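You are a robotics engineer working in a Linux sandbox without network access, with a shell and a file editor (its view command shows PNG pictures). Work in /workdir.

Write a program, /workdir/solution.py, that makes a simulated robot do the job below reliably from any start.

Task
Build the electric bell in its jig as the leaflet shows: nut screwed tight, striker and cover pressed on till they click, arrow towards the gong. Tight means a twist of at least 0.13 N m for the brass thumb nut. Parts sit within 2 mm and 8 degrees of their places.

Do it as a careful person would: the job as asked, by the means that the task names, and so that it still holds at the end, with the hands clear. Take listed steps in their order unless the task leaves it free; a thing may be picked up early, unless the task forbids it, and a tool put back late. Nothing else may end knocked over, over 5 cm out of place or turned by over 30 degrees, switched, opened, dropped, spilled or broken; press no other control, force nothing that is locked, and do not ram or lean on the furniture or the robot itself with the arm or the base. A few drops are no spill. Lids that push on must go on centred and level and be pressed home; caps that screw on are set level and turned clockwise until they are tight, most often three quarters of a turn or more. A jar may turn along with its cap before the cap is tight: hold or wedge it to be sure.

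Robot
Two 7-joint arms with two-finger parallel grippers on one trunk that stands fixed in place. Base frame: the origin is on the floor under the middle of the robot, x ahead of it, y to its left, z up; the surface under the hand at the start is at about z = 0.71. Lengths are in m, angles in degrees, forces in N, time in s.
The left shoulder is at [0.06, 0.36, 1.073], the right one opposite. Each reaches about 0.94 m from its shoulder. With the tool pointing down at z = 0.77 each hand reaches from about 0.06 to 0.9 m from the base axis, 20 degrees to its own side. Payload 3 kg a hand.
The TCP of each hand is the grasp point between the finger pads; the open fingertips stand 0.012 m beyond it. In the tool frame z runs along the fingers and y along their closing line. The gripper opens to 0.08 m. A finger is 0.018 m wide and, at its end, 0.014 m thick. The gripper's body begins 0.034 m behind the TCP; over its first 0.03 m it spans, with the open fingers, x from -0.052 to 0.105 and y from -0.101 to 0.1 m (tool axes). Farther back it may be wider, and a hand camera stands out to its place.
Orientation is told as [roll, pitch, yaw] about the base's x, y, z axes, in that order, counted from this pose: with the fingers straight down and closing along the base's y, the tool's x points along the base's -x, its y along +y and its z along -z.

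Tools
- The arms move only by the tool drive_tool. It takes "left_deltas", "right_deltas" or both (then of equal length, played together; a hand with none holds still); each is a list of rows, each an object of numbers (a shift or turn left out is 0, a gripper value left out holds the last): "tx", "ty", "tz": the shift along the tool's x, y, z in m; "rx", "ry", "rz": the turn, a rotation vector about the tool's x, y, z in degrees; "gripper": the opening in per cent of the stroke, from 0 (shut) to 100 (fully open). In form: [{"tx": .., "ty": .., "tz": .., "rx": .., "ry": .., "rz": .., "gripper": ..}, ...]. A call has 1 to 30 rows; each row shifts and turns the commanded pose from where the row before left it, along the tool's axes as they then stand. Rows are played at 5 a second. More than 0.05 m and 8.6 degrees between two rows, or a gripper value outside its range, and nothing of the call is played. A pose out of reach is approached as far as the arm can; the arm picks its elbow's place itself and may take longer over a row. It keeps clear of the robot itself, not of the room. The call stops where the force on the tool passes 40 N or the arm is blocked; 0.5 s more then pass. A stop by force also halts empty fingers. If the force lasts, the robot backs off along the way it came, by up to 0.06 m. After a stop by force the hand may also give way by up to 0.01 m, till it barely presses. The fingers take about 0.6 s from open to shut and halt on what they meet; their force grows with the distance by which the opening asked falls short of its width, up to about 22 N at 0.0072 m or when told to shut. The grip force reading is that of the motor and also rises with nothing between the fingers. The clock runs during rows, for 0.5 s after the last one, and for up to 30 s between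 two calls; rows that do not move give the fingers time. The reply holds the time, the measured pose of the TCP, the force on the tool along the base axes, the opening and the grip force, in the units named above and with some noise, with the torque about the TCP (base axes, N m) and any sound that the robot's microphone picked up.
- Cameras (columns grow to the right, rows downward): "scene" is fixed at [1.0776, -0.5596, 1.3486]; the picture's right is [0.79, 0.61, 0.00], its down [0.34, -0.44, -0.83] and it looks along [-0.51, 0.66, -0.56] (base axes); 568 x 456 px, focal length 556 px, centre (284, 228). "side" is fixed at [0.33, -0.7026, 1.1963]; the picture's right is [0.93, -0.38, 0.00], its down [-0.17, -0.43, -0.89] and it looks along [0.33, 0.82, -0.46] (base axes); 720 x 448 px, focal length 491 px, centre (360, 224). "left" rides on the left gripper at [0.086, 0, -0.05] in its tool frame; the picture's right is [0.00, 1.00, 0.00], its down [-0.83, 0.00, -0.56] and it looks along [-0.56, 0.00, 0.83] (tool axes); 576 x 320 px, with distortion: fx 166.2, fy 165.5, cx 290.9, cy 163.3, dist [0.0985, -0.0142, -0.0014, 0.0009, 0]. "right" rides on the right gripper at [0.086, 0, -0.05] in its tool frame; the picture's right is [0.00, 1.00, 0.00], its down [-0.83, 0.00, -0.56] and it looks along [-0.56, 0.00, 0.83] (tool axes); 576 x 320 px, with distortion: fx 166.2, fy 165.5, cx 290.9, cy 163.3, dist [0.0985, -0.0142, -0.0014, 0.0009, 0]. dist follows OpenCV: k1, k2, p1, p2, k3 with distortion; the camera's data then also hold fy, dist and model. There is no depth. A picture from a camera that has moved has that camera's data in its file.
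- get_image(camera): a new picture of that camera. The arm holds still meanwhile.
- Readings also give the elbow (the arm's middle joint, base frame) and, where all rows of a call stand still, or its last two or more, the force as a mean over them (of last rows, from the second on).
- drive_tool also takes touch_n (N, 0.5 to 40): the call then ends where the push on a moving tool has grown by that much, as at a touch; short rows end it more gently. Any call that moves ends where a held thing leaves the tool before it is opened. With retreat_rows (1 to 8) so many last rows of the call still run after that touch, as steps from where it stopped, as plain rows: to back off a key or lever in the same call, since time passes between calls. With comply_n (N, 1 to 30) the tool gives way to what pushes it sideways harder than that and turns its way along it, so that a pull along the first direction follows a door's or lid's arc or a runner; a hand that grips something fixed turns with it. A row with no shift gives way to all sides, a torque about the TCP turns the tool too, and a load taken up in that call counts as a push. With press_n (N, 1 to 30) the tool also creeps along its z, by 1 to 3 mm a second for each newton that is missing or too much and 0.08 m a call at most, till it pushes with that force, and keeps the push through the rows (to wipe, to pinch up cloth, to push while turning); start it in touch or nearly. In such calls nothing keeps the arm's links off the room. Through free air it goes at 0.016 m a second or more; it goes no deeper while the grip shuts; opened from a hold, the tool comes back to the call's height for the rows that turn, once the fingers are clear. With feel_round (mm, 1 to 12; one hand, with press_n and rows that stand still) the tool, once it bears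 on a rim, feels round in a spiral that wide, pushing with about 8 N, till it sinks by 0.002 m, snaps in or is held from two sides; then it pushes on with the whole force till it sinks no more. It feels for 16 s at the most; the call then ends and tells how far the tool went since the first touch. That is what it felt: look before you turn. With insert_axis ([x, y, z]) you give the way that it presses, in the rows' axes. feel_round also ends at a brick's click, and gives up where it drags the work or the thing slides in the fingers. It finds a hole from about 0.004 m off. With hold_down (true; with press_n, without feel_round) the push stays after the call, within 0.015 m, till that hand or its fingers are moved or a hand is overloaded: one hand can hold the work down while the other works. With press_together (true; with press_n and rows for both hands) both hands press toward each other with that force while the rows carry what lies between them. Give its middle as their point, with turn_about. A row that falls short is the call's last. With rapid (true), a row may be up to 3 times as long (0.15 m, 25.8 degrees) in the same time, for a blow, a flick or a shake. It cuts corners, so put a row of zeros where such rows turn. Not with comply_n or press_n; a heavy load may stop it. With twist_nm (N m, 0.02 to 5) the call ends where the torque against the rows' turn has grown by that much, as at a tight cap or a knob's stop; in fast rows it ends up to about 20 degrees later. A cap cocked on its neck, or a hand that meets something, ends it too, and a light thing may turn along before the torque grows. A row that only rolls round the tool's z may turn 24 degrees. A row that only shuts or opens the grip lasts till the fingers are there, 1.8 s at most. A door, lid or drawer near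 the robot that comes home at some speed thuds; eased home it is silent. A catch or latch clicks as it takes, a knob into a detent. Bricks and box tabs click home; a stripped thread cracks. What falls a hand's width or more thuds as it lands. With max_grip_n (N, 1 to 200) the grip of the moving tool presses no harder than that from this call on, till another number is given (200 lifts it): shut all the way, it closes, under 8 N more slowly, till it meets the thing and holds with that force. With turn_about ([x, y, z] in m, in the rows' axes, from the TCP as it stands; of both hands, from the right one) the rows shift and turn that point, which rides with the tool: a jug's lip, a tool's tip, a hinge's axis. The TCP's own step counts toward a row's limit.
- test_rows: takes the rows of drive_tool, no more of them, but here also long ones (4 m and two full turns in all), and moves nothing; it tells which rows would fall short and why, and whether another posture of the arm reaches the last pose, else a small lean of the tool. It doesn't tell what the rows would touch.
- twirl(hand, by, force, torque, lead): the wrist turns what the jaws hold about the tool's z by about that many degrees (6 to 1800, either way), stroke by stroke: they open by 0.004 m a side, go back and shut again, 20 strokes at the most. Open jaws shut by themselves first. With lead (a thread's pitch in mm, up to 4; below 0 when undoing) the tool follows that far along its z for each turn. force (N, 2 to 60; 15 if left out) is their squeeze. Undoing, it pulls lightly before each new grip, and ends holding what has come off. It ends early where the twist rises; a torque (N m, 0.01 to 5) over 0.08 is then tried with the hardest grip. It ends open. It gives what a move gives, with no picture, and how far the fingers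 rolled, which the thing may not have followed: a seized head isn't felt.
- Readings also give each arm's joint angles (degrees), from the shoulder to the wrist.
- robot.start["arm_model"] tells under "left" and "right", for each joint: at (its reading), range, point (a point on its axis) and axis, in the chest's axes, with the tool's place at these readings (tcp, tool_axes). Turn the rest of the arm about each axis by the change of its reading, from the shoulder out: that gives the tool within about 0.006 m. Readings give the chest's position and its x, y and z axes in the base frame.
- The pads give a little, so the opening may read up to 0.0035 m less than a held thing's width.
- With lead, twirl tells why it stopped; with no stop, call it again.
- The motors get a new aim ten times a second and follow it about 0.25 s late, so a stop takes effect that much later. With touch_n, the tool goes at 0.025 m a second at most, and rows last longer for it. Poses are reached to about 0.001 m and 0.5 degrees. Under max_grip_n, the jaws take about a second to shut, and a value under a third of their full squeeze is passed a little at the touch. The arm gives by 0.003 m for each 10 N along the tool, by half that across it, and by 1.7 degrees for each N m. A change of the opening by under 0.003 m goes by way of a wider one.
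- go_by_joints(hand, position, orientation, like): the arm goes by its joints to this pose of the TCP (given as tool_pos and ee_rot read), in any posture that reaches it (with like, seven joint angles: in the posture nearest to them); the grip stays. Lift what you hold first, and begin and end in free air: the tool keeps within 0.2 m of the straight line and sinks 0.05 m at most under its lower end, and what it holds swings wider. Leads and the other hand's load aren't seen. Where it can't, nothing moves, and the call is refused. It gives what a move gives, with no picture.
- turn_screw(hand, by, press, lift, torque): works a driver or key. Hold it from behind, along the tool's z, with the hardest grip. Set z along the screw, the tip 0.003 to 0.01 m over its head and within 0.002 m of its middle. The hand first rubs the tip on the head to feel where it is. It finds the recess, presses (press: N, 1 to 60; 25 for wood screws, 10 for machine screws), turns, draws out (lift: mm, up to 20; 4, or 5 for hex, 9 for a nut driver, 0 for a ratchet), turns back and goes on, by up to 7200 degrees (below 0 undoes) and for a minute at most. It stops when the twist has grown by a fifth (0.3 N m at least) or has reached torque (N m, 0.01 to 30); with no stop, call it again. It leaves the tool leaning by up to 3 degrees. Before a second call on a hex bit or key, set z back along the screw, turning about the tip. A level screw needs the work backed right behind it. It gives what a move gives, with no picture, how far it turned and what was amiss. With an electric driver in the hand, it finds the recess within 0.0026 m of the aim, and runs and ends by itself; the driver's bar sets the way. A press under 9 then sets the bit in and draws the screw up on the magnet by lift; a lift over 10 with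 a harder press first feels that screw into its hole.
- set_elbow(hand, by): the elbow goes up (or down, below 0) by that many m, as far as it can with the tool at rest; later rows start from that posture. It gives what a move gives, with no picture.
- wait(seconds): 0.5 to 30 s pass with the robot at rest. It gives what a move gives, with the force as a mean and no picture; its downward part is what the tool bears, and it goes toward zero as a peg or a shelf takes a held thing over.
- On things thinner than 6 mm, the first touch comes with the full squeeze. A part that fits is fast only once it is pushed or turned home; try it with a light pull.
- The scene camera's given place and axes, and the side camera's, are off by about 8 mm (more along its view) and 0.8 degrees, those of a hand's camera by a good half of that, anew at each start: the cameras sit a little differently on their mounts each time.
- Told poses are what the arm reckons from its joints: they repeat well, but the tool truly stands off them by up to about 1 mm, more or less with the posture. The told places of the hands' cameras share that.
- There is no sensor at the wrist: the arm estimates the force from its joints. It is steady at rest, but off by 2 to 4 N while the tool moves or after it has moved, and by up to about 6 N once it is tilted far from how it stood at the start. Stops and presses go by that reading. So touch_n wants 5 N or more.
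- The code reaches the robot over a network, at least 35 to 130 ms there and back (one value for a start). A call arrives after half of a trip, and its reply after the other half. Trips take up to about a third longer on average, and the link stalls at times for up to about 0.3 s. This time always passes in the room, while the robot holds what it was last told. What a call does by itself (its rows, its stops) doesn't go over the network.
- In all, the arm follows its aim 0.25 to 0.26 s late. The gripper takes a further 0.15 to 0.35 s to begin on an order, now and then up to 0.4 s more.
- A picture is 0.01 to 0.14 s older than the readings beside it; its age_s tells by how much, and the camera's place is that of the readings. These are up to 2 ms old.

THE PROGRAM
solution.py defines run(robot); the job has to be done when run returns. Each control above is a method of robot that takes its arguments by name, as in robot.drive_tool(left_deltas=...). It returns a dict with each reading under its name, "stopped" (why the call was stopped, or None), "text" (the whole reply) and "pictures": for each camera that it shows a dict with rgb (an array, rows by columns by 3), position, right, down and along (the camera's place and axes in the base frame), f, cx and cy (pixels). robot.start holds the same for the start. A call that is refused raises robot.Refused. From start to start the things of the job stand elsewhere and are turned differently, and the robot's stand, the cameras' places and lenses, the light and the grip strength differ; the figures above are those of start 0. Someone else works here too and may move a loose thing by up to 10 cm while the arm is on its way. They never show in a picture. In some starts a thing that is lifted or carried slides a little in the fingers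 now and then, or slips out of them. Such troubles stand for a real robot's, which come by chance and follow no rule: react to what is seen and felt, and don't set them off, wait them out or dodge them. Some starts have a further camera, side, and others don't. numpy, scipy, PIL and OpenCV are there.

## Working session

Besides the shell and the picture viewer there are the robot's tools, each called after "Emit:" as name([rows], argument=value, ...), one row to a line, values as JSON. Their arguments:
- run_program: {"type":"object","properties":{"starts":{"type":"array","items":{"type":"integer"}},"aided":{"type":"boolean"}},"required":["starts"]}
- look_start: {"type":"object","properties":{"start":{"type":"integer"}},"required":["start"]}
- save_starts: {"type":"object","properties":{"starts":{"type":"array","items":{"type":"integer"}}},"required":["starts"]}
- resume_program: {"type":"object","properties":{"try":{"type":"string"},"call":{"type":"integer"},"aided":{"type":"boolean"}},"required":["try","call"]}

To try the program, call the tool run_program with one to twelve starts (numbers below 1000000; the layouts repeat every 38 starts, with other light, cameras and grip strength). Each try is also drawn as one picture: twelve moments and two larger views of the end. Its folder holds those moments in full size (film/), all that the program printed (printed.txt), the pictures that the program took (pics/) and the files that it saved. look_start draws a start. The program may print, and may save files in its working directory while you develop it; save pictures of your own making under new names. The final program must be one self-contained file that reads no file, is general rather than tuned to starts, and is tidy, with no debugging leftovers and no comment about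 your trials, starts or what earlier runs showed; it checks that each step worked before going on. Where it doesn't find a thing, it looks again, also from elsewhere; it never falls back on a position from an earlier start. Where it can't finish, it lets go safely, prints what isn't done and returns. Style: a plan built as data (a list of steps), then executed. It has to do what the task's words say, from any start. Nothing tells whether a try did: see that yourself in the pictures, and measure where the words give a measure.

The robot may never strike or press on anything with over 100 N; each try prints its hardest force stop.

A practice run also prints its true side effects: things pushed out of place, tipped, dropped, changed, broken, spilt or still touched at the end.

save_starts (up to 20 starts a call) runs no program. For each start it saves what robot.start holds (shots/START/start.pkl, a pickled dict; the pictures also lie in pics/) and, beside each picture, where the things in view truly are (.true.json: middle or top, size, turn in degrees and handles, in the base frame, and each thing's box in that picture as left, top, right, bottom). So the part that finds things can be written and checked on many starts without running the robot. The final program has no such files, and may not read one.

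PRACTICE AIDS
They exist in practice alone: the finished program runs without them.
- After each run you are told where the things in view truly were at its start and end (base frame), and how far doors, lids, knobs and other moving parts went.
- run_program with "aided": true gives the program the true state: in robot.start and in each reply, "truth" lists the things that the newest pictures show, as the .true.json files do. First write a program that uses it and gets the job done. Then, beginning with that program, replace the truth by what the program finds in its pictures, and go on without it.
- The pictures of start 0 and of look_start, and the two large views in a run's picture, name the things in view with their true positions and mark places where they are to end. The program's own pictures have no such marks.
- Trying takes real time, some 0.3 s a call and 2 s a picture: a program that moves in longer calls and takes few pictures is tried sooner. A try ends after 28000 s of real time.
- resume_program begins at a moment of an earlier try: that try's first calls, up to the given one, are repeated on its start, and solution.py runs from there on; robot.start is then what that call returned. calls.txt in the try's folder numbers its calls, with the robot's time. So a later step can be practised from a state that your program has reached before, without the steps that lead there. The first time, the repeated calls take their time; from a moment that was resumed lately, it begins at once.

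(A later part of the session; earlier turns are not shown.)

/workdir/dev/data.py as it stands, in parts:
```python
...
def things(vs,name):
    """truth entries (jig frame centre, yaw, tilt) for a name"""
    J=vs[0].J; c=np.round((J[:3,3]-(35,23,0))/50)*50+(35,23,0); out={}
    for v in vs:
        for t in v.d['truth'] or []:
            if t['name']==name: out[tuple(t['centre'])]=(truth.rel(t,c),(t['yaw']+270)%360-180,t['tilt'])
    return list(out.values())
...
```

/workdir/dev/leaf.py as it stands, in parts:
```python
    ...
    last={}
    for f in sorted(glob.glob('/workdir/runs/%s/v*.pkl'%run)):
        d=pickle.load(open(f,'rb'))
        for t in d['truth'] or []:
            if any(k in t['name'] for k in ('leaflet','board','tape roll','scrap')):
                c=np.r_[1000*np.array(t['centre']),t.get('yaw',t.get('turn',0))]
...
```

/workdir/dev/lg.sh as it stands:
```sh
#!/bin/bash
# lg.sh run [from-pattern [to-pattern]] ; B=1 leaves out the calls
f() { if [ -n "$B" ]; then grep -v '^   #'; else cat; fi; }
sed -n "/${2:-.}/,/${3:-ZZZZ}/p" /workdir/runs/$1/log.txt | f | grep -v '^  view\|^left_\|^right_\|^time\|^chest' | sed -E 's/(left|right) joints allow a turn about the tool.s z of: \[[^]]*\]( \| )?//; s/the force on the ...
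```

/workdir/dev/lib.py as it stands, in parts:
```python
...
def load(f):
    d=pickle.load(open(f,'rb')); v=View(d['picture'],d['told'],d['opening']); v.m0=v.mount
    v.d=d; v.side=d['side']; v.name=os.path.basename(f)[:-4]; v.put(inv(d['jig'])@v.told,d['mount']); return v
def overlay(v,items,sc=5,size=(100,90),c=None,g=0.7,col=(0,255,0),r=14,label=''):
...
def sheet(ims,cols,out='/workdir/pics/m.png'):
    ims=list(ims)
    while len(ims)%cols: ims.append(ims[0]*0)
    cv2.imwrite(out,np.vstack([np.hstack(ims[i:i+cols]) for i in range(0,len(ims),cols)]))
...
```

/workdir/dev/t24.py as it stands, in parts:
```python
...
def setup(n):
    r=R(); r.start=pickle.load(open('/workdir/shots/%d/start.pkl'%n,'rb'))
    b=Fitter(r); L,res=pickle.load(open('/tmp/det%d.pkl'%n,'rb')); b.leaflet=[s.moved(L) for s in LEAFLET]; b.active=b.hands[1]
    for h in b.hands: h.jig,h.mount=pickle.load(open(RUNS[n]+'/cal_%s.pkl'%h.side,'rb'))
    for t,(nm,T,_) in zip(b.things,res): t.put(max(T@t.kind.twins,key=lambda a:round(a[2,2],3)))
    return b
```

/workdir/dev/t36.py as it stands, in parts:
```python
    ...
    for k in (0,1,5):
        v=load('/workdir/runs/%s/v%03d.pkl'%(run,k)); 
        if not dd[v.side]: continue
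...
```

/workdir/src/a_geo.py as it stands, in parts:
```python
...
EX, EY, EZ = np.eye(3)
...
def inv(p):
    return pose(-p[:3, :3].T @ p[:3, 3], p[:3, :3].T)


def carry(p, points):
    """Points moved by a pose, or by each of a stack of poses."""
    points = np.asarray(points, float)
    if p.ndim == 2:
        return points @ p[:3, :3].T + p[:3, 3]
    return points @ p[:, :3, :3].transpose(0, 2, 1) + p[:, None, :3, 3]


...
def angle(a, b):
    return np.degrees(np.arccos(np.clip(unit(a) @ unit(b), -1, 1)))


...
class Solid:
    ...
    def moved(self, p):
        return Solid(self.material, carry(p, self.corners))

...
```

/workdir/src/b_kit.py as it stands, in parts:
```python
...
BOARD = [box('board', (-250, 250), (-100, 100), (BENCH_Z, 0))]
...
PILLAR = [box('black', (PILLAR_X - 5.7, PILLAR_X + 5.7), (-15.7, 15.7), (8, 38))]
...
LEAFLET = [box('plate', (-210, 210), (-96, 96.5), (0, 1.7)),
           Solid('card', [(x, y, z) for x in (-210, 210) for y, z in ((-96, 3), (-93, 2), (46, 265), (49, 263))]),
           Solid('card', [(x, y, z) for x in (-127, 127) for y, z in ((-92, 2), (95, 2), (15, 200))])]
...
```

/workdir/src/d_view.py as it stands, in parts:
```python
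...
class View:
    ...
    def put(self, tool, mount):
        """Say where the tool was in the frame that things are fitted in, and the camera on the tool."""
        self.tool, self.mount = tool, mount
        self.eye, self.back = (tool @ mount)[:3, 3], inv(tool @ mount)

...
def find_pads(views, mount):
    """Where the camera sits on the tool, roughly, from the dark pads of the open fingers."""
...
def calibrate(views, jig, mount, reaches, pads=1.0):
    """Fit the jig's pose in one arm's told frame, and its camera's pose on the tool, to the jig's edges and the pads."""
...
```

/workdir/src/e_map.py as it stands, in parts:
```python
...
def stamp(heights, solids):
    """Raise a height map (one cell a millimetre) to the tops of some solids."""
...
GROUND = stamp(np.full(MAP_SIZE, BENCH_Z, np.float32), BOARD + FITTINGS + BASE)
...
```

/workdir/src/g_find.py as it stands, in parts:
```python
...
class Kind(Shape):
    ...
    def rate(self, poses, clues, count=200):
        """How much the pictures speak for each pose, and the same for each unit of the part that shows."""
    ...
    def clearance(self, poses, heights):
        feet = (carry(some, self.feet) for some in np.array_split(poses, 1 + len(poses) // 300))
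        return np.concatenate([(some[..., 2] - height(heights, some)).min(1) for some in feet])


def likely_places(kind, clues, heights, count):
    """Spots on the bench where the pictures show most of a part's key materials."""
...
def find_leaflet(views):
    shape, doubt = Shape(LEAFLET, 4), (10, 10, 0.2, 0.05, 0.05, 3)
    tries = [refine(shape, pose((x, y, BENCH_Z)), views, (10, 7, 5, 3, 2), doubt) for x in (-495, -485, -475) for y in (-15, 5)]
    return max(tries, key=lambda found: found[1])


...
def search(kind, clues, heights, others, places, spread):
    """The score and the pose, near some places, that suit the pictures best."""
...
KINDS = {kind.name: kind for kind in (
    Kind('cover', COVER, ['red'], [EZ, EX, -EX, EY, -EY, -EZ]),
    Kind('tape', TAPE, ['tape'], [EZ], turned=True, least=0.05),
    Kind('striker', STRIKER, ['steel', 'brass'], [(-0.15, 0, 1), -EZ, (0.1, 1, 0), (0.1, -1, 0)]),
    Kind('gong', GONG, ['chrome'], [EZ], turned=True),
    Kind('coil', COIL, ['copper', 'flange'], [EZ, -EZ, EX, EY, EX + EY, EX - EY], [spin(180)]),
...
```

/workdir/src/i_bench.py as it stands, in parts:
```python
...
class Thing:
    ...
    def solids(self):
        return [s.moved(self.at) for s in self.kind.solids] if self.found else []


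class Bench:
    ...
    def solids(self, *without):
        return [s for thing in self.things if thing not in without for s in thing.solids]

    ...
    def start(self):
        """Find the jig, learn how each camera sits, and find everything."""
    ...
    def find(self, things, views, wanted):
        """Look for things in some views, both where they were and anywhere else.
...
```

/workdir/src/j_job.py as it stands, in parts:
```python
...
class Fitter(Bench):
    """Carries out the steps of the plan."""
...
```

```bash
cd /workdir && show(){ sed -n "/view $2 /,/view $3 /p" runs/$1/log.txt | sed -E 's/(left|right) joints allow a turn about the tool.s z of: \[[^]]*\]( \| )?//; s/the force on the tool changed by as much as was asked.*/TOUCH/; s/ +/ /g; s/\[ /[/g' | cut -c1-170; echo; }; show 015_start18 15 18; show 015_start4 23 26; show 015_start17 19 31
```

```text
 view 15 left [-34.38 -5.16 98.02]
 seat fit [0.47] [-0.43 0.63 0.45] [-0.12 1.17 -0.31] raw [-0.8 -0.07 0.46]
ADVANCE coil t143 found (array([-223.7, -5.2, 9.8]), 0)
 move ('shift', 'coil', 'left')
 #65 t154 l drive n13 g80 -> [-219.93 37.11 95.88] F[-0. 1. 0.] w79.9 gf0 j[-26 28 35] 
 view 16 left [-220.03 36.91 95.88]
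 #68 t162 l drive n30 g80 -> [-213.08 8.03 288.14] F[0. 2. 0.] w79.9 gf0 j[-36 -16 48] 
 #69 t168 l drive n23 g80 -> [-208.77 -13.06 88.32] F[-0. -1. 1.] w79.9 gf0 j[-100 -26 126] 
 view 17 left [-208.97 -12.76 88.42]
 find coil q1.77 seen 8356 [-223.5 -5.9 10. ] tilt 0 was [-223.7 -5.2 9.8] False
ADVANCE coil t168 found (array([-223.5, -5.9, 10. ]), 0)
 move ('shift', 'coil', 'left')
 grip cost 0.5 pinch 0 turn 150 lean 30 aside 0 gap 14 width 26.8 z [-0.21 -0.46 -0.87]
 twisted [-100.2 -26.2 126.2 152.6 40.5 11.2 39.5]
 #72 t182 l drive n15 g- -> [73.14 113.1 374.88] F[0. 0. 1.] w79.9 gf0 j[-97 -30 118] 
 #73 t186 l go_by n0 g- {'position': [0.6, 0.0, 1.1], 'orientation': [0.0, -1.2722218725854067e-14, 0.0], 'like': [33.67638248291469, 16.90376248629904, 0.000822641323054
 #74 t191 l drive n18 g41 -> [-213.11 19.12 98.45] F[-1. 2. 0.] w40.8 gf0 j[19 24 -8] 
 #75 t193 l drive n1 g41 {'touch_n': 12} -> [-212.03 18.46 56.85] F[-0. 2. 0.] w40.8 gf0 j[19 30 -7] 
 view 18 left [-212.13 18.36 56.95]

 view 23 right [-127.21 -124.23 82.03]
 find coil q1.28 seen 8890 [-135.7 -127.1 -1.3] tilt 89 was [-135.7 -127.4 -1.2] False
ADVANCE coil t224 found (array([-135.7, -127.1, -1.3]), 90)
 move ('shift', 'coil', 'right')
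 grip cost 0.9 pinch 0 turn 225 lean 55 aside 0 gap 14 width 27.7 z [0.05 0.57 -0.82]
 #99 t238 r drive n30 g42 {'touch_n': 12} -> [-138.11 -155.67 41.88] F[0. -2. -0.] w42.0 gf0 j[114 41 -54] head pan, tilt: [-11.4, 54.1]
 #100 t239 r drive n1 g42 {'touch_n': 12} -> [-138.01 -156.57 40.78] F[0. -1. -0.] w42.0 gf0 j[119 45 -56] head pan, tilt: [-11.4, 54.1]
 view 24 right [-137.91 -156.57 40.78]
 find gong q0.30 seen 652 [-56.1 -44.3 44.2] tilt 77 was [-76.2 137.6 -5.9] True
 last look [0.22 -0.02 -0.11] [-0.06 -0.07 -0.16]
 #103 t245 r drive n15 g- {'touch_n': 7} -> [-135.23 -130.93 3.91] F[1. -2. -1.] w42.0 gf0 j[114 53 -49] head pan, tilt: [-11.4, 54.1]
 #104 t247 r drive n1 g0 -> [-136.13 -130.83 4.01] F[0. -0. -2.] w26.4 gf33 j[114 53 -49] head pan, tilt: [-11.4, 54.1]
 #105 t249 r drive n6 g- -> [-135.48 -130.28 48.91] F[1. -1. -0.] w26.4 gf33 j[118 46 -54] head pan, tilt: [-11.4, 54.1]
 set down at [-140. -0. 11.87] tilt 10.399999999999993
 #106 t255 r drive n26 g- -> [-141.56 5.65 118.16] F[2. -1. 0.] w26.4 gf33 j[65 57 -42] head pan, tilt: [-11.4, 54.1]
 #107 t259 r drive n2 g- {'touch_n': 12} -> [-140.97 5.34 35.96] F[2. -2. 2.] w26.4 gf33 j[63 65 -39] the right forearm leant on something, up to 6 N | head pan, tilt: [-
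 view 25 right [-141.37 4.54 35.96]
 in hand [1.22 1.52 1.52 1.41 1.48] [[0.1, 0.0, -0.4, -0.3], [2.1, -0.1, -2.6, -11.1]]
 TRUE slip [0.8 -0.6 0. ] fit [0.4 -0. -1.4] tilt 10 mine 10 16
 #110 t265 r drive n16 g- {'touch_n': 6} -> [-141.55 4.17 14.46] F[-0. -3. 1.] w26.4 gf32 j[58 71 -36] head pan, tilt: [-11.4, 54.1] | stopped in row 16 (right hand): TOU
 #111 t266 r drive n1 g36 -> [-141.55 4.17 14.36] F[-1. -3. 1.] w36.4 gf0 j[58 71 -36] head pan, tilt: [-11.4, 54.1]
 #112 t268 r drive n6 g- -> [-149.33 36.65 44.09] F[-0. -0. 0.] w36.4 gf0 j[52 74 -35] head pan, tilt: [-11.4, 54.1]
ADVANCE coil t268 found (array([-140.4, 0.1, 11.4]), 10)
 move ('build_in', 'coil', 'right')
 #113 t273 r drive n15 g80 -> [-148.75 -2.82 95.35] F[-0. -0. -0.] w80.0 gf0 j[99 48 -58] head pan, tilt: [-11.4, 54.1]
 view 26 right [-148.85 -2.72 95.35]

 view 19 left [-194.04 118.56 43.46]
 find striker q0.55 seen 2732 [-98.6 184.4 6.2] tilt 23 was None False
 find coil q0.53 seen 1759 [-291.2 205.3 0.6] tilt 102 was [-284.5 205.8 -0.6] True
 last look [0.15 -0.12 0.08] [-0.06 -0.03 -0. ]
 #81 t233 l drive n15 g- {'touch_n': 7} -> [-217.05 123.33 5.17] F[-1. -3. 1.] w12.6 gf0 j[25 56 -5] 
 #82 t234 l drive n1 g0 -> [-217.05 123.33 5.27] F[-0. -3. 1.] w7.3 gf29 j[25 56 -5] 
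 #83 t236 l drive n6 g- -> [-217.44 123.15 50.87] F[0. -0. -2.] w7.3 gf29 j[25 50 -4] 
 set down at [-80. 170. -10.04] tilt 96.84277341263095
 #84 t241 l drive n21 g- -> [-88.23 173.37 84.43] F[-2. -1. 0.] w7.3 gf29 j[7 52 15] 
 #85 t244 l drive n2 g- {'touch_n': 12} -> [-88.05 173.19 24.53] F[-1. -1. -0.] w7.3 gf29 j[10 60 10] 
 view 20 left [-88.05 173.09 24.63]
 in hand [1.16 1.29 1.23 1.26 1.25] [[0.0, -0.1, -0.5, -1.0], [-3.0, -0.3, 3.7, -10.0]]
 find striker q0.43 seen 2642 [-205.6 162.3 7.2] tilt 30 was None False
 find coil q0.71 seen 4331 [-23. 109.4 8.8] tilt 141 was [-284.5 205.8 -0.6] True
 TRUE slip [-0.4 -0.6 0.7] fit [-0.2 -0.1 -0.6] tilt 96 mine 97 97
SETBACK there is no room to set the yoke down
 #88 t250 l drive n1 g0 -> [-88.15 173.09 24.53] F[-3. -2. -2.] w7.3 gf29 j[10 60 10] 
ADVANCE yoke t249 (array([-215. , 132.3, -8.9]), 96)
 set down at [-80. 170. -9.71] tilt 97.0160738686997
 #89 t253 l drive n11 g- {'touch_n': 12} -> [-89.25 169.59 23.62] F[-1. -2. -1.] w7.3 gf29 j[26 58 -4] 
 view 21 left [-89.15 169.59 23.72]
 in hand [0.96 1.37 1.35 1.34 1.43] [[0.2, -0.0, -0.3, -0.2], [-3.5, -0.2, 5.0, -11.9]]
 find striker q1.07 seen 5105 [-2.8 114.7 -5.7] tilt 20 was None False
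 find coil q0.94 seen 1789 [-191. 101.7 15.9] tilt 125 was [-23. 109.4 8.8] True
 find nut q0.53 seen 825 [28.4 124.4 13.9] tilt 48 was [30.2 124.6 -4.5] True
 TRUE slip [0.4 -0.2 0.6] fit [-5.6 -0.2 3.6] tilt 97 mine 97 97
 #92 t261 l drive n11 g- {'touch_n': 6} -> [-87.45 169.01 9.02] F[-2. 0. 1.] w7.3 gf29 j[41 63 -25] 
 #93 t262 l drive n1 g17 -> [-87.35 169.01 9.12] F[-2. 1. 2.] w17.1 gf0 j[41 63 -25] 
 #94 t264 l drive n6 g- -> [-83.64 138.75 41.77] F[-1. -1. 0.] w17.1 gf0 j[46 56 -28] 
ADVANCE yoke t263 found (array([-79.5, 170.4, -10.8]), 97)
 move ('shift', 'yoke', 'left')
 #95 t270 l drive n20 g80 {'touch_n': 12} -> [-78.04 165.52 59.91] F[0. -2. 1.] w80.1 gf0 j[21 60 5] 
 view 22 left [-78.14 165.72 60.01]
 #98 t278 l drive n27 g80 {'touch_n': 12} -> [-79.64 175.92 59.93] F[-2. -2. 1.] w80.1 gf0 j[36 65 -21] 
 view 23 left [-79.74 176.02 59.83]
 find cover q0.70 seen 598 [108.5 6.5 43.4] tilt 100 was [160.3 0.6 24.7] True
 find gong q0.72 seen 1071 [206.6 210.3 10.9] tilt 16 was [307.6 -47.1 -6.1] True
 find coil q0.67 seen 80 [-28.3 -111.7 10.4] tilt 87 was [-23.9 -115.3 -5.1] True
 find coil q0.20 seen 8631 [-28.7 112.4 10.4] tilt 71 was [-23. 109.4 8.8] True
 find yoke q1.35 seen 9899 [-78.6 173.1 -9.3] tilt 99 was [-79.5 170.4 -10.8] False
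ADVANCE yoke t278 found (array([-78.6, 173.1, -9.3]), 99)
 move ('shift', 'yoke', 'left')
 grip cost 1.3 pinch 3 turn 180 lean -180 aside 0 gap 14 width 7.8 z [-0.16 0.01 -0.99]
 #101 t296 l drive n12 g22 -> [-79.73 173.27 85.73] F[-1. -2. 2.] w22.0 gf0 j[34 62 -14] 
 #102 t298 l drive n1 g22 {'touch_n': 12} -> [-80.04 173.24 47.33] F[-1. -3. 2.] w22.0 gf0 j[33 67 -13] 
 view 24 left [-80.04 173.24 47.63]
 find coil q0.20 seen 6839 [-8.8 105.6 17.5] tilt 99 was [-23. 109.4 8.8] True
 last look [0.16 0.07 0.33] [-0. -0.19 0.04]
 #105 t306 l drive n15 g- {'touch_n': 7} -> [-87.75 173.13 3.13] F[-0. -2. 1.] w22.0 gf0 j[32 72 -13] 
 #106 t307 l drive n1 g0 -> [-87.65 173.13 3.23] F[-0. -4. 1.] w7.3 gf29 j[32 72 -13] 
 #107 t309 l drive n6 g- -> [-87.34 173.14 48.23] F[-0. -3. -0.] w7.3 gf29 j[33 66 -13] 
 set down at [-130. 170. -10.04] tilt 96.84277341263095
 #108 t312 l drive n7 g- -> [-137.73 174.08 85.65] F[-2. -3. 1.] w7.3 gf29 j[28 54 -10] 
 #109 t315 l drive n2 g- {'touch_n': 12} -> [-138.25 174.5 21.45] F[-1. -3. 0.] w7.3 gf29 j[27 61 -9] 
 view 25 left [-138.25 174.59 21.55]
 in hand [0.72 0.72 0.72 0.68 0.7 ] [[-0.1, -0.0, -0.5, 0.2], [0.2, -0.0, -0.9, 1.8]]
 find coil q0.38 seen 1384 [-12.7 104.6 16.5] tilt 147 was [-23. 109.4 8.8] True
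 TRUE slip [0.4 0.1 0.1] fit [-0.1 -0.1 -0.6] tilt 95 mine 97 96
 #112 t323 l drive n15 g- {'touch_n': 6} -> [-137.75 175.33 2.95] F[-2. -2. 2.] w7.3 gf28 j[28 64 -10] stopped in row 15 (left hand): TOUCH
 #113 t324 l drive n3 g- {'touch_n': 8} -> [-138.35 174.63 2.75] F[-0. -2. 6.] w7.3 gf29 j[27 64 -9] 
 #114 t325 l drive n1 g17 -> [-138.25 174.33 2.65] F[-3. -2. 2.] w17.1 gf0 j[28 64 -9] 
 #115 t327 l drive n6 g- -> [-133.64 170.85 43.64] F[0. -2. 2.] w17.1 gf0 j[28 58 -10] 
ADVANCE yoke t327 found (array([-130.1, 170.1, -8.5]), 97)
 move ('shift', 'yoke', 'left')
 #116 t332 l drive n15 g80 {'touch_n': 12} -> [-130.84 164.22 60.13] F[0. -2. 3.] w80.1 gf0 j[13 56 10] 
 view 26 left [-130.94 164.32 60.03]
 #119 t339 l drive n27 g80 {'touch_n': 12} -> [-128.44 175.02 59.75] F[-3. -1. 1.] w80.1 gf0 j[32 60 -18] 
 view 27 left [-128.04 174.82 60.04]
 find cover q0.30 seen 63 [-355.6 -29.4 30.7] tilt 52 was [160.3 0.6 24.7] True
 find coil q-0.13 seen 1881 [-10.3 122.8 11.1] tilt 38 was [-23. 109.4 8.8] True
 find yoke q1.28 seen 9802 [-130. 170. -9.3] tilt 97 was [-130.1 170.1 -8.5] False
ADVANCE yoke t340 found (array([-130. , 170. , -9.3]), 97)
 move ('shift', 'yoke', 'left')
 grip cost 5.9 pinch 0 turn 0 lean -55 aside 0 gap 14 width 37.0 z [-0.58 0.35 -0.74]
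 #122 t355 l drive n23 g51 -> [-92.53 147.88 83.69] F[-1. -0. -0.] w51.1 gf0 j[41 57 -13] 
 #123 t358 l drive n2 g51 {'touch_n': 12} -> [-91.85 147.87 33.79] F[-2. -0. 1.] w51.1 gf0 j[41 63 -13] 
 view 28 left [-91.84 147.87 33.99]
 find striker q0.54 seen 4578 [-64.7 109.7 26.7] tilt 157 was [-2.8 114.7 -5.7] True
 find coil q0.97 seen 2753 [-64.7 87.3 14.6] tilt 119 was [-23. 109.4 8.8] True
 last look [-0.01 -0.04 0.22] [-0.03 -0.01 0.07]
 #126 t366 l drive n15 g- {'touch_n': 7} -> [-117.55 163.43 1.12] F[-2. -2. 1.] w51.1 gf0 j[38 68 -14] 
 #127 t368 l drive n1 g0 -> [-117.85 163.43 1.12] F[-1. -1. 1.] w36.4 gf28 j[38 68 -14] 
 #128 t370 l drive n6 g- -> [-118.34 163.35 45.32] F[-1. -1. -0.] w36.4 gf29 j[38 62 -13] 
 set down at [-140. 40. 15.56] tilt 16.99999999999999
 #129 t375 l drive n19 g- -> [-133.44 47.28 85.11] F[-2. -5. 1.] w36.4 gf29 j[2 51 18] 
 #130 t377 l drive n1 g- {'touch_n': 12} -> [-144.05 47.04 49.41] F[0. -3. 3.] w36.4 gf30 j[2 55 18] the left wrist leant on something, up to 5 N
 view 29 left [-143.75 46.84 49.51]
 in hand [0.51 0.53 0.48 0.48 0.47] [[0.2, -0.1, -0.7, -0.9], [0.5, -0.1, -0.9, -2.5]]
 gone coil [-64.65 87.28 14.57]
 find gong q0.23 seen 1826 [15.1 -0.2 34.7] tilt 6 was [307.6 -47.1 -6.1] True
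 find coil q0.40 seen 2847 [-21. 131.6 -0.6] tilt 162 was [-64.7 87.3 14.6] False
 TRUE slip [-0.2 -0.7 -0.1] fit [-0. -0.2 -0.6] tilt 17 mine 17 16
 #133 t387 l drive n15 g- {'touch_n': 6} -> [-143.15 46.38 31.71] F[-1. -5. 4.] w36.4 gf29 j[2 56 18] stopped in row 15 (left hand): TOUCH
 #134 t388 l drive n2 g- {'touch_n': 8} -> [-143.25 46.28 31.51] F[-3. -2. 10.] w36.4 gf29 j[2 56 18] 
 #135 t390 l drive n1 g46 -> [-143.25 46.28 31.71] F[-1. -4. 2.] w46.2 gf0 j[2 56 18] 
 #136 t391 l drive n6 g- -> [-157.04 69.32 64.46] F[-2. -4. 1.] w46.2 gf0 j[1 55 18] 
ADVANCE yoke t391 found (array([-139.8, 40.1, 16.6]), 17)
 move ('build_in', 'yoke', 'right')
 #137 t399 l drive n30 g- -> [-44.47 23.53 374.04] F[-2. -2. 1.] w46.2 gf0 j[26 20 6] 
 #138 t400 l drive n5 g- -> [-26.97 14.43 374.42] F[-1. -2. 2.] w46.2 gf0 j[31 17 3] 
 #139 t404 l go_by n0 g- {'position': [0.25, 0.62, 1.1], 'orientation': [3.1805546814635168e-15, -1.2722218725854067e-14, 39.99999999999999], 'like': [-53.91242203484174,
 #140 t406 r go_by n0 g- {'position': [0.6, 0.0, 1.1], 'orientation': [0.0, -1.2722218725854067e-14, 0.0], 'like': [33.717625555170564, 16.924240684744092, 0.000379419749
 #141 t409 r drive n10 g80 -> [-140.57 38.26 105.61] F[1. 2. 0.] w80.1 gf0 j[35 51 6] 
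 #142 t410 r drive n1 g- {'touch_n': 12} -> [-139.17 37.36 103.51] F[1. 2. 0.] w80.1 gf0 j[35 51 6] 
 view 30 right [-139.27 37.36 103.61]
 #145 t416 r drive n17 g80 -> [-137.77 41.56 103.61] F[-0. 2. -2.] w80.1 gf0 j[23 54 23] 
 view 31 right [-137.87 41.56 103.81]
```

```bash
cd /workdir && grep -H "leant" runs/01[45]_start*/log.txt | sed -E 's/(left|right) joints allow a turn about the tool.s z of: \[[^]]*\]( \| )?//; s/ +/ /g; s/runs.//; s/.log.txt//' | cut -c1-200; for s in 0 7 17 18 37 6 3 4; do echo "== $s"; sed -n '1,/ADVANCE/p' runs/015_start$s/log.txt | grep "find\|calib" | sed -E 's/ +/ /g; s/was None False//; s/find //; s/\[ /[/' | paste -sd';' | cut -c1-700; done
```

```text
015_start17: #130 t377 l drive n1 g- {'touch_n': 12} -> [-144.05 47.04 49.41] F[ 0. -3. 3.] w36.4 gf30 j[ 2 55 18] the left wrist leant on something, up to 5 N
015_start4: #107 t259 r drive n2 g- {'touch_n': 12} -> [-140.97 5.34 35.96] F[ 2. -2. 2.] w26.4 gf33 j[ 63 65 -39] the right forearm leant on something, up to 6 N | head pan, tilt: [-11.4, 54.1]
== 0
calibrated right 0.6855214954653441;calibrated left 0.7349816461602402; cover q2.77 seen 25775 [205.5 136.9 17. ] tilt 16 ; tape q0.08 seen 28884 [135.7 197.2 -9.8] tilt 1 ; striker q1.11 seen 13709 [-204. 74.4 6.6] tilt 8 ; gong q1.40 seen 33245 [-28.4 -99.3 8.8] tilt 0 ; coil q1.76 seen 11280 [-128.2 -97.1 9.9] tilt 0 ; coil q0.98 seen 5278 [-217.8 -126.6 -1.3] tilt 89 ; nut q2.18 seen 3360 [284.3 -7.6 -7.7] tilt 179 ; spacer q2.11 seen 5392 [209.7 -6. 9.5] tilt 0 ; yoke q1.45 seen 17554 [-113.7 71.2 15. ] tilt 0 
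== 7
calibrated right 0.6880899300080222;calibrated left 0.7007991556849585; cover q2.70 seen 40456 [138.5 92.1 24.3] tilt 0 ; tape q0.89 seen 23610 [139.5 191.2 -9.7] tilt 0 ; striker q1.38 seen 23975 [-127.2 78.8 1.6] tilt 0 ; gong q0.78 seen 10361 [231.7 101.1 5.4] tilt 17 ; coil q1.93 seen 20482 [-115.3 -17.3 10. ] tilt 0 ; coil q1.22 seen 8376 [-223.9 36.8 9.8] tilt 0 ; nut q1.99 seen 4848 [189.9 -57.1 7.3] tilt 0 ; spacer q1.66 seen 2882 [308.7 -32.6 -5.9] tilt 89 ; yoke q0.92 seen 7143 [-205.1 131.5 -9.5] tilt 95 
== 17
calibrated right 0.702860314715699;calibrated left 0.7408378354650652; cover q2.78 seen 41471 [-117.4 96.2 24.1] tilt 0 ; tape q0.95 seen 30490 [139.2 190.7 -9.8] tilt 0 ; striker q-0.20 seen 3891 [322.4 117.7 6.5] tilt 95 ; gong q2.02 seen 10479 [307.6 -47.1 -6.1] tilt 0 ; coil q1.57 seen 14804 [-23.9 -115.3 -5.1] tilt 0 ; coil q1.71 seen 7114 [-210.7 -116.5 -5.4] tilt 0 ; nut q1.86 seen 2487 [301.7 99.5 -8.1] tilt 0 ; spacer q1.52 seen 3007 [305.1 44.1 -5.8] tilt 0 ; yoke q1.21 seen 5377 [-215.5 130.4 -9.8] tilt 96 
== 18
calibrated right 0.686139205241858;calibrated left 0.698112563282156; cover q2.58 seen 49512 [-23.4 121.7 19.2] tilt 22 ; tape q0.97 seen 30142 [139.3 190.9 -9.4] tilt 0 ; striker q0.43 seen 12025 [-190.7 97.4 3.2] tilt 38 ; gong q1.87 seen 25793 [140.4 74. 9.3] tilt 0 ; coil q1.69 seen 15862 [-101.4 -96.4 9.8] tilt 0 ; coil q1.40 seen 9198 [-223.7 -5.2 9.8] tilt 0 ; nut q1.75 seen 5204 [157.8 -97. 7.3] tilt 0 ; spacer q1.74 seen 3159 [278.7 -35.1 -5.7] tilt 0 ; yoke q1.45 seen 21102 [-108.6 -16.3 14.9] tilt 0 
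== 37
calibrated right 0.7123126843396784;calibrated left 0.7073934270182627; cover q2.62 seen 36823 [103.7 118.6 19.3] tilt 23 ; tape q0.06 seen 20310 [138.7 202.2 -11. ] tilt 0 ; striker q1.15 seen 20774 [-178. 23.4 9.7] tilt 8 ; gong q2.08 seen 12413 [292.7 19.1 -6.3] tilt 0 ; coil q1.58 seen 15225 [-20. -121.1 -5. ] tilt 0 ; coil q1.62 seen 5053 [-236.5 141.4 -2.4] tilt 89 ; nut q1.60 seen 3574 [245.9 -96.2 7.2] tilt 0 ; spacer q1.55 seen 2407 [306.9 -60.1 -5.9] tilt 0 ; yoke q1.41 seen 20967 [-37.2 86.4 15.1] tilt 0 
== 6
calibrated right 0.7457099737047497;calibrated left 0.7094766425073331; cover q2.89 seen 14682 [299.6 -64.3 9.1] tilt 0 ; tape q1.03 seen 29930 [139.5 190.7 -9.8] tilt 0 ; striker q1.77 seen 24634 [-82.4 136.7 -8.1] tilt 8 ; gong q1.02 seen 15064 [173.8 111.3 5. ] tilt 24 ; coil q1.87 seen 10269 [-167.6 -90.2 9.8] tilt 0 ; coil q1.24 seen 12884 [10.7 -113.8 2.1] tilt 45 ; nut q2.06 seen 5292 [212.8 -6.2 7.3] tilt 0 ; spacer q2.04 seen 7604 [-26. -65.2 9.3] tilt 0 ; yoke q1.02 seen 5477 [-243.7 129.9 -9.8] tilt 95 
== 3
calibrated right 0.6939949495141516;calibrated left 0.7080223452236883; cover q2.67 seen 29371 [175.3 122.5 19.6] tilt 13 ; tape q0.21 seen 25164 [136.1 201.2 -9.1] tilt 2 ; striker q1.07 seen 14832 [-202.3 78. 6.6] tilt 8 ; gong q1.83 seen 27373 [-66.3 131.7 -5.9] tilt 0 ; coil q2.06 seen 21593 [-104.4 46.1 10.1] tilt 0 ; coil q1.60 seen 13721 [96.3 -119.4 -5. ] tilt 0 ; nut q1.99 seen 2964 [304.2 53.2 -8. ] tilt 0 ; spacer q1.66 seen 5410 [18.7 -114.2 -5.1] tilt 98 ; yoke q1.39 seen 15679 [-98.5 -92.4 14.9] tilt 0 
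== 4
calibrated right 0.6692639197773018;calibrated left 0.7021700064876273; cover q2.82 seen 39123 [154.2 -73.1 24.1] tilt 0 ; tape q1.01 seen 27632 [139.2 190.8 -9.7] tilt 0 ; striker q1.19 seen 16441 [-212.8 57.6 13.9] tilt 1 ; gong q1.92 seen 27536 [-76.2 137.6 -5.9] tilt 0 ; coil q2.06 seen 17184 [-129.4 37. 10.1] tilt 0 ; coil q1.13 seen 6678 [-135.7 -127.4 -1.2] tilt 90 ; nut q1.91 seen 2266 [275.5 -99.1 -8. ] tilt 0 ; spacer q1.92 seen 6253 [8.1 -114.4 -5.8] tilt 0 ; yoke q1.23 seen 19709 [-81.3 -91.3 15. ] tilt 0 
```

```bash
cd /workdir && B=1 W=150 dev/lg.sh 015_start17 "ADVANCE" | grep -n "find\|gone\|ADVANCE\|SETBACK\|move" | head -100 | sed -E 's/array//g; s/ +/ /g' | cut -c1-140
```

```text
1:ADVANCE yoke t57 found (([-215.5, 130.4, -9.8]), 96)
2: move ('shift', 'cover', 'left')
3: find striker q0.82 seen 2316 [-3.5 115.4 -6. ] tilt 20 was None False
4: find coil q0.37 seen 400 [-32.9 114.9 -1. ] tilt 102 was [-210.7 -116.5 -5.4] True
5: find yoke q1.38 seen 6756 [-214.8 130.2 -9.2] tilt 96 was [-215.5 130.4 -9.8] False
6:ADVANCE yoke t102 found (([-214.8, 130.2, -9.2]), 96)
7: move ('shift', 'cover', 'left')
8: find cover q2.74 seen 28483 [-117.2 96. 24.5] tilt 0 was [-117.4 96.2 24.1] False
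9: find striker q0.21 seen 8068 [-3.3 109. 4.3] tilt 163 was None False
10: find nut q1.18 seen 1592 [30.2 124.6 -4.5] tilt 17 was [301.7 99.5 -8.1] True
11:ADVANCE yoke t122 found (([-214.8, 130.2, -9.2]), 96)
12: move ('shift', 'cover', 'left')
14: find striker q0.53 seen 6347 [-9.5 120. 3. ] tilt 8 was None False
15: find coil q0.56 seen 4324 [-207.6 118.9 12.7] tilt 56 was [-210.7 -116.5 -5.4] True
19: find striker q1.29 seen 841 [277.4 129.7 3.9] tilt 11 was None False
21:ADVANCE yoke t173 found (([-214.8, 130.2, -9.2]), 96)
22: move ('push', 'yoke', 'left')
23: find striker q0.39 seen 2027 [-144.7 190.6 2.1] tilt 163 was None False
24: find coil q1.27 seen 2645 [-277.3 205.3 -0.2] tilt 83 was [-210.7 -116.5 -5.4] True
26:SETBACK the fingers met something on their way to the yoke
27:ADVANCE yoke t193 found (([-214.7, 130.2, -9.2]), 96)
28: move ('push', 'yoke', 'left')
29: gone coil [-277.29 205.25 -0.17]
30: find striker q0.29 seen 2229 [-72.8 199.1 17.1] tilt 45 was None False
31: find coil q0.88 seen 2420 [-284.5 205.8 -0.6] tilt 83 was [-277.3 205.3 -0.2] False
32: find yoke q1.46 seen 6725 [-215.1 132.4 -9. ] tilt 96 was [-214.7 130.2 -9.2] False
33:ADVANCE yoke t206 found (([-215.1, 132.4, -9. ]), 96)
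34: move ('shift', 'yoke', 'left')
36: find striker q0.55 seen 2732 [-98.6 184.4 6.2] tilt 23 was None False
37: find coil q0.53 seen 1759 [-291.2 205.3 0.6] tilt 102 was [-284.5 205.8 -0.6] True
41: find striker q0.43 seen 2642 [-205.6 162.3 7.2] tilt 30 was None False
42: find coil q0.71 seen 4331 [-23. 109.4 8.8] tilt 141 was [-284.5 205.8 -0.6] True
44:SETBACK there is no room to set the yoke down
45:ADVANCE yoke t249 (([-215. , 132.3, -8.9]), 96)
48: find striker q1.07 seen 5105 [-2.8 114.7 -5.7] tilt 20 was None False
49: find coil q0.94 seen 1789 [-191. 101.7 15.9] tilt 125 was [-23. 109.4 8.8] True
50: find nut q0.53 seen 825 [28.4 124.4 13.9] tilt 48 was [30.2 124.6 -4.5] True
52:ADVANCE yoke t263 found (([-79.5, 170.4, -10.8]), 97)
53: move ('shift', 'yoke', 'left')
54: find cover q0.70 seen 598 [108.5 6.5 43.4] tilt 100 was [160.3 0.6 24.7] True
55: find gong q0.72 seen 1071 [206.6 210.3 10.9] tilt 16 was [307.6 -47.1 -6.1] True
56: find coil q0.67 seen 80 [-28.3 -111.7 10.4] tilt 87 was [-23.9 -115.3 -5.1] True
57: find coil q0.20 seen 8631 [-28.7 112.4 10.4] tilt 71 was [-23. 109.4 8.8] True
58: find yoke q1.35 seen 9899 [-78.6 173.1 -9.3] tilt 99 was [-79.5 170.4 -10.8] False
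59:ADVANCE yoke t278 found (([-78.6, 173.1, -9.3]), 99)
60: move ('shift', 'yoke', 'left')
62: find coil q0.20 seen 6839 [-8.8 105.6 17.5] tilt 99 was [-23. 109.4 8.8] True
66: find coil q0.38 seen 1384 [-12.7 104.6 16.5] tilt 147 was [-23. 109.4 8.8] True
68:ADVANCE yoke t327 found (([-130.1, 170.1, -8.5]), 97)
69: move ('shift', 'yoke', 'left')
70: find cover q0.30 seen 63 [-355.6 -29.4 30.7] tilt 52 was [160.3 0.6 24.7] True
71: find coil q-0.13 seen 1881 [-10.3 122.8 11.1] tilt 38 was [-23. 109.4 8.8] True
72: find yoke q1.28 seen 9802 [-130. 170. -9.3] tilt 97 was [-130.1 170.1 -8.5] False
73:ADVANCE yoke t340 found (([-130. , 170. , -9.3]), 97)
74: move ('shift', 'yoke', 'left')
76: find striker q0.54 seen 4578 [-64.7 109.7 26.7] tilt 157 was [-2.8 114.7 -5.7] True
77: find coil q0.97 seen 2753 [-64.7 87.3 14.6] tilt 119 was [-23. 109.4 8.8] True
81: gone coil [-64.65 87.28 14.57]
82: find gong q0.23 seen 1826 [15.1 -0.2 34.7] tilt 6 was [307.6 -47.1 -6.1] True
83: find coil q0.40 seen 2847 [-21. 131.6 -0.6] tilt 162 was [-64.7 87.3 14.6] False
85:ADVANCE yoke t391 found (([-139.8, 40.1, 16.6]), 17)
86: move ('build_in', 'yoke', 'right')
87: find coil q1.02 seen 3664 [-210.5 -116.7 -5.5] tilt 0 was [-64.7 87.3 14.6] False
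88: find yoke q1.41 seen 8974 [-141.8 44.6 14.7] tilt 0 was [-139.8 40.1 16.6] False
89:ADVANCE yoke t416 found (([-141.8, 44.6, 14.7]), 0)
90: move ('build_in', 'yoke', 'right')
92: find coil q0.49 seen 355 [-199.4 -108.2 13.4] tilt 14 was [-210.5 -116.7 -5.5] True
95: find striker q0.36 seen 5503 [-6.4 111. 6.7] tilt 142 was [-2.8 114.7 -5.7] True
100:ADVANCE yoke t460 found seated (([-28.5, 0.1, 23.1]), 0)
102:ADVANCE coil t469 found (([-210.5, -116.7, -5.5]), 0)
103: move ('shift', 'coil', 'right')
104: find coil q1.67 seen 10436 [-209.9 -115.9 -5.2] tilt 0 was [-210.5 -116.7 -5.5] False
105:ADVANCE coil t489 found (([-209.9, -115.9, -5.2]), 0)
106: move ('shift', 'coil', 'right')
112:ADVANCE coil t524 found (([-139.9, 10.3, 10.7]), 0)
113: move ('build_in', 'coil', 'right')
114: find coil q1.61 seen 10283 [-140.3 10.5 9.8] tilt 0 was [-139.9 10.3 10.7] False
115: find spacer q0.61 seen 324 [-297.5 -79.9 -0.7] tilt 72 was [305.1 44.1 -5.8] True
116:ADVANCE coil t534 found (([-140.3, 10.5, 9.8]), 0)
117: move ('build_in', 'coil', 'right')
124:ADVANCE coil t564 found seated (([-29. , 15.1, 25.7]), 0)
126: find gong q1.75 seen 393 [309.4 -46.8 -6.5] tilt 0 was [307.6 -47.1 -6.1] True
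127:ADVANCE coil t572 found (([-23.9, -115.3, -5.1]), 0)
128: move ('shift', 'coil', 'right')
129: find coil q1.77 seen 10235 [-23.6 -114.6 -5.1] tilt 0 was [-23.9 -115.3 -5.1] False
130:ADVANCE coil t593 found (([-23.6, -114.6, -5.1]), 0)
131: move ('shift', 'coil', 'right')
137:ADVANCE coil t630 found (([-140.1, 10.3, 10.7]), 0)
138: move ('build_in', 'coil', 'right')
139: find coil q1.93 seen 10340 [-140.4 9.9 9.9] tilt 0 was [-140.1 10.3 10.7] False
140:ADVANCE coil t640 found (([-140.4, 9.9, 9.9]), 0)
141: move ('build_in', 'coil', 'right')
148:ADVANCE coil t670 found seated (([-28.9, -14.9, 25.9]), 0)
150:ADVANCE spacer t679 found (([305.1, 44.1, -5.8]), 0)
151: move ('build_in', 'spacer', 'right')
152: find spacer q2.04 seen 4223 [304.1 44.2 -5.8] tilt 0 was [305.1 44.1 -5.8] False
153:ADVANCE spacer t694 found (([304.1, 44.2, -5.8]), 0)
154: move ('build_in', 'spacer', 'right')
161:ADVANCE spacer t729 found seated (([36.1, -0.3, 17.4]), 0)
163:ADVANCE gong t738 found (([307.6, -47.1, -6.1]), 0)
```

```bash
cd /workdir/dev && cat > live.py <<'E'
from lib import *
def log(*a): pass
class R: Refused=KeyError
def pk(run,k): return pickle.load(open('/workdir/runs/%s/v%03d.pkl'%(run,k),'rb'))
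def nviews(run): return len(glob.glob('/workdir/runs/%s/v*.pkl'%run))
@lru_cache
def cals(run):
    out={}
    for k in range(nviews(run)-1,9,-1):
        d=pk(run,k); out.setdefault(d['side'],(d['jig'],d['mount']))
        if len(out)==2: break
    for side,ks in (('right',range(5)),('left',range(5,10))):
        if side not in out:
            vs=[load('/workdir/runs/%s/v%03d.pkl'%(run,k)) for k in ks]
            out[side]=calibrate(vs,vs[0].d['jig'],find_pads(vs,vs[0].d['mount']),(8,6,4,3,2,1.5,1.5))[:2]
    return out
def lv(run,k):
    v=load('/workdir/runs/%s/v%03d.pkl'%(run,k)); j,m=cals(run)[v.side]; v.jig=j; v.put(inv(j)@v.told,m); return v
def truth(v,name): return [(carry(inv(v.jig),1000*np.array(t['centre'])),t) for t in v.d['truth'] or [] if name in t['name'] and 'wound' not in t['name'] and 'taped' not in t['name']]
def bench(run):
    n=int(run.split('start')[1]); r=R(); r.start=pickle.load(open('/workdir/shots/%d/start.pkl'%(n%38),'rb'))
    b=Fitter(r); b.active=b.hands[1]
    for h in b.hands: h.jig,h.mount=cals(run)[h.side]
    vs=[lv(run,k) for k in range(10)]
    b.leaflet=[s.moved(find_leaflet(vs)[0]) for s in LEAFLET]
    return b,vs
E
cat > t39.py <<'E'
from live import *
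run='015_start17'; vs=[lv(run,k) for k in range(10)]
sheet([overlay(v,[],2.4,(130,110),c=(-4,116,-5)) for v in vs],5)
E
python3 t39.py
```

```text
(no output)
```

View /workdir/pics/m.png

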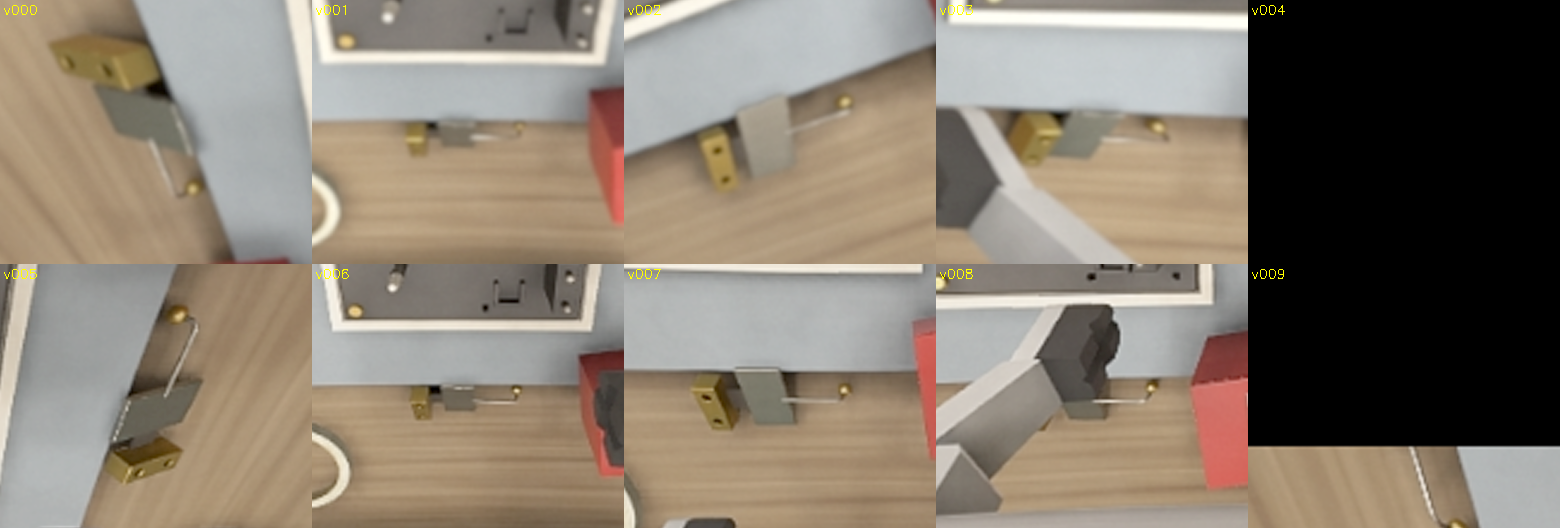

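```bash
cd /workdir/dev && cat > t40.py <<'E'
from live import *
for run,nm in (('015_start17','striker'),('015_start18','striker'),('015_start37','tape'),('015_start0','tape')):
    b,vs=bench(run); b.find(b.things[:1],vs,b.things)
    if nm!='tape': b.find(b.things[1:2],vs,b.things)
    clues=b.clues(vs); kind=KINDS[nm]; solids=b.solids(); heights=stamp(GROUND.copy(),b.leaflet[:1]+solids)
    c,t=[x for v in vs for x in truth(v,'tape roll' if nm=='tape' else nm)][0]; print(run,c,t['tilt'])
    pl=likely_places(kind,clues,heights,8); print(np.array(pl)[:,:2].tolist())
    for places,sp in ((pl[:4],.25*kind.radius),(pl[:1],.25*kind.radius),(pl[:2],.25*kind.radius),([c],3),([c]*2,6),([c]*3,10)):
        t0=time.time(); s,at=search(kind,clues,heights,b.leaflet+BOARD+PILLAR+solids,places,sp); tot,seen=kind.rate(at[None],clues)
        print('  ',len(places),round(s),tot.round(),seen.round(),carry(at,kind.middle),round(angle(at[:3,2],EZ)),kind.clearance(at[None],heights),'%.1fs'%(time.time()-t0))
E
python3 t40.py
```

```text
Traceback (most recent call last):
  File "/workdir/dev/t40.py", line 3, in <module>
    b,vs=bench(run); b.find(b.things[:1],vs,b.things)
                     ~~~~~~^^^^^^^^^^^^^^^^^^^^^^^^^^
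  File "/workdir/src/i_bench.py", line 154, in find
    log('  find', kind.name, 'q%.2f seen %d' % (score / max(seen, 1), seen), carry(at, kind.middle).round(1), 'tilt %d' % angle(at[:3, 2], EZ), 'was', None if thing.at is None else thing.middle.round(1), stays)  #dev
    ^^^
NameError: name 'log' is not defined
```

```bash
cd /workdir/dev && sed -i 's/^def log(\*a): pass/import lib\ndef log(*a): pass\nlib.log=log/' live.py && python3 t40.py
```

```text
015_start17 [ -4.23 116.24  -5.23] 23
[[21.0, 115.0], [309.0, -53.0], [303.0, 100.0], [300.0, -23.0], [333.0, -32.0], [-9.0, 106.0], [276.0, -44.0], [45.0, 136.0]]
   4 -775 [-825.] [3891.] [322.4  117.7    6.52] 95 [-0.24] 1.8s
   1 20985 [20985.] [22712.] [ -3.53 116.33  -5.43] 24 [0.12] 2.1s
   2 -890 [-947.] [10721.] [316.22 -38.8   -1.56] 18 [0.] 1.8s
   1 21170 [21170.] [23652.] [ -3.6  116.45  -5.54] 20 [0.2] 2.1s
   2 22206 [22235.] [22974.] [ -3.62 116.11  -5.13] 22 [0.71] 1.5s
   3 21716 [21716.] [22686.] [ -3.51 116.53  -5.47] 24 [0.02] 1.6s
015_start18 [-189.45   97.2     3.61] 42
[[147.0, 73.0], [-159.0, 106.0], [159.0, -98.0], [117.0, 82.0], [156.0, 103.0], [126.0, 49.0], [-108.0, -17.0], [-186.0, 88.0]]
   4 5164 [5164.] [12025.] [-190.67   97.43    3.22] 39 [0.5] 2.1s
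   1 -5269 [-5605.] [15329.] [144.86  95.34  13.28] 61 [0.] 1.4s
   2 81 [86.] [11950.] [-189.61   90.68    8.37] 47 [0.] 1.4s
   1 5458 [5458.] [11611.] [-190.52   97.77    3.14] 43 [0.08] 1.3s
   2 5006 [5006.] [11984.] [-190.88   97.72    2.87] 41 [0.09] 1.4s
   3 4982 [5211.] [12001.] [-190.75   97.4     3.31] 42 [0.89] 2.0s
015_start37 [140.02 191.27 -10.6 ] 0
[[138.0, 187.0], [165.0, 205.0], [195.0, 244.0], [132.0, 220.0], [213.0, 217.0], [186.0, 127.0], [210.0, 157.0], [84.0, 247.0]]
   4 1148 [1222.] [20311.] [138.66 202.22 -11.  ] 0 [0.] 3.0s
   1 2123 [2123.] [20230.] [139.49 201.7  -10.83] 179 [-0.37] 2.5s
   2 1565 [1665.] [20095.] [141.26 201.64 -10.64] 180 [-0.] 2.1s
   1 2625 [2792.] [20077.] [140.78 201.82 -11.47] 0 [-0.47] 2.6s
   2 1537 [1636.] [20066.] [141.28 201.89 -10.74] 0 [-0.] 3.6s
   3 1992 [2119.] [20106.] [143.07 201.37 -11.  ] 0 [0.] 3.8s
015_start0 [139.17 190.86  -9.4 ] 0
[[141.0, 193.0], [87.0, 133.0], [117.0, 118.0], [66.0, 160.0], [108.0, 196.0], [60.0, 193.0], [147.0, 160.0], [150.0, 112.0]]
   4 2247 [2391.] [28884.] [135.75 197.16  -9.79] 2 [0.] 3.0s
   1 3386 [3602.] [29205.] [134.87 197.2   -9.92] 2 [-0.39] 3.7s
   2 4635 [4414.] [28119.] [136.7  198.17 -11.24] 0 [-0.27] 4.2s
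   1 8233 [9891.] [28363.] [137.43 194.91 -10.05] 3 [-1.1] 2.6s
   2 4346 [4139.] [27539.] [138.74 197.84 -11.14] 0 [-0.2] 2.8s
   3 3482 [3704.] [29289.] [134.09 195.96  -9.08] 2 [0.] 2.9s
```

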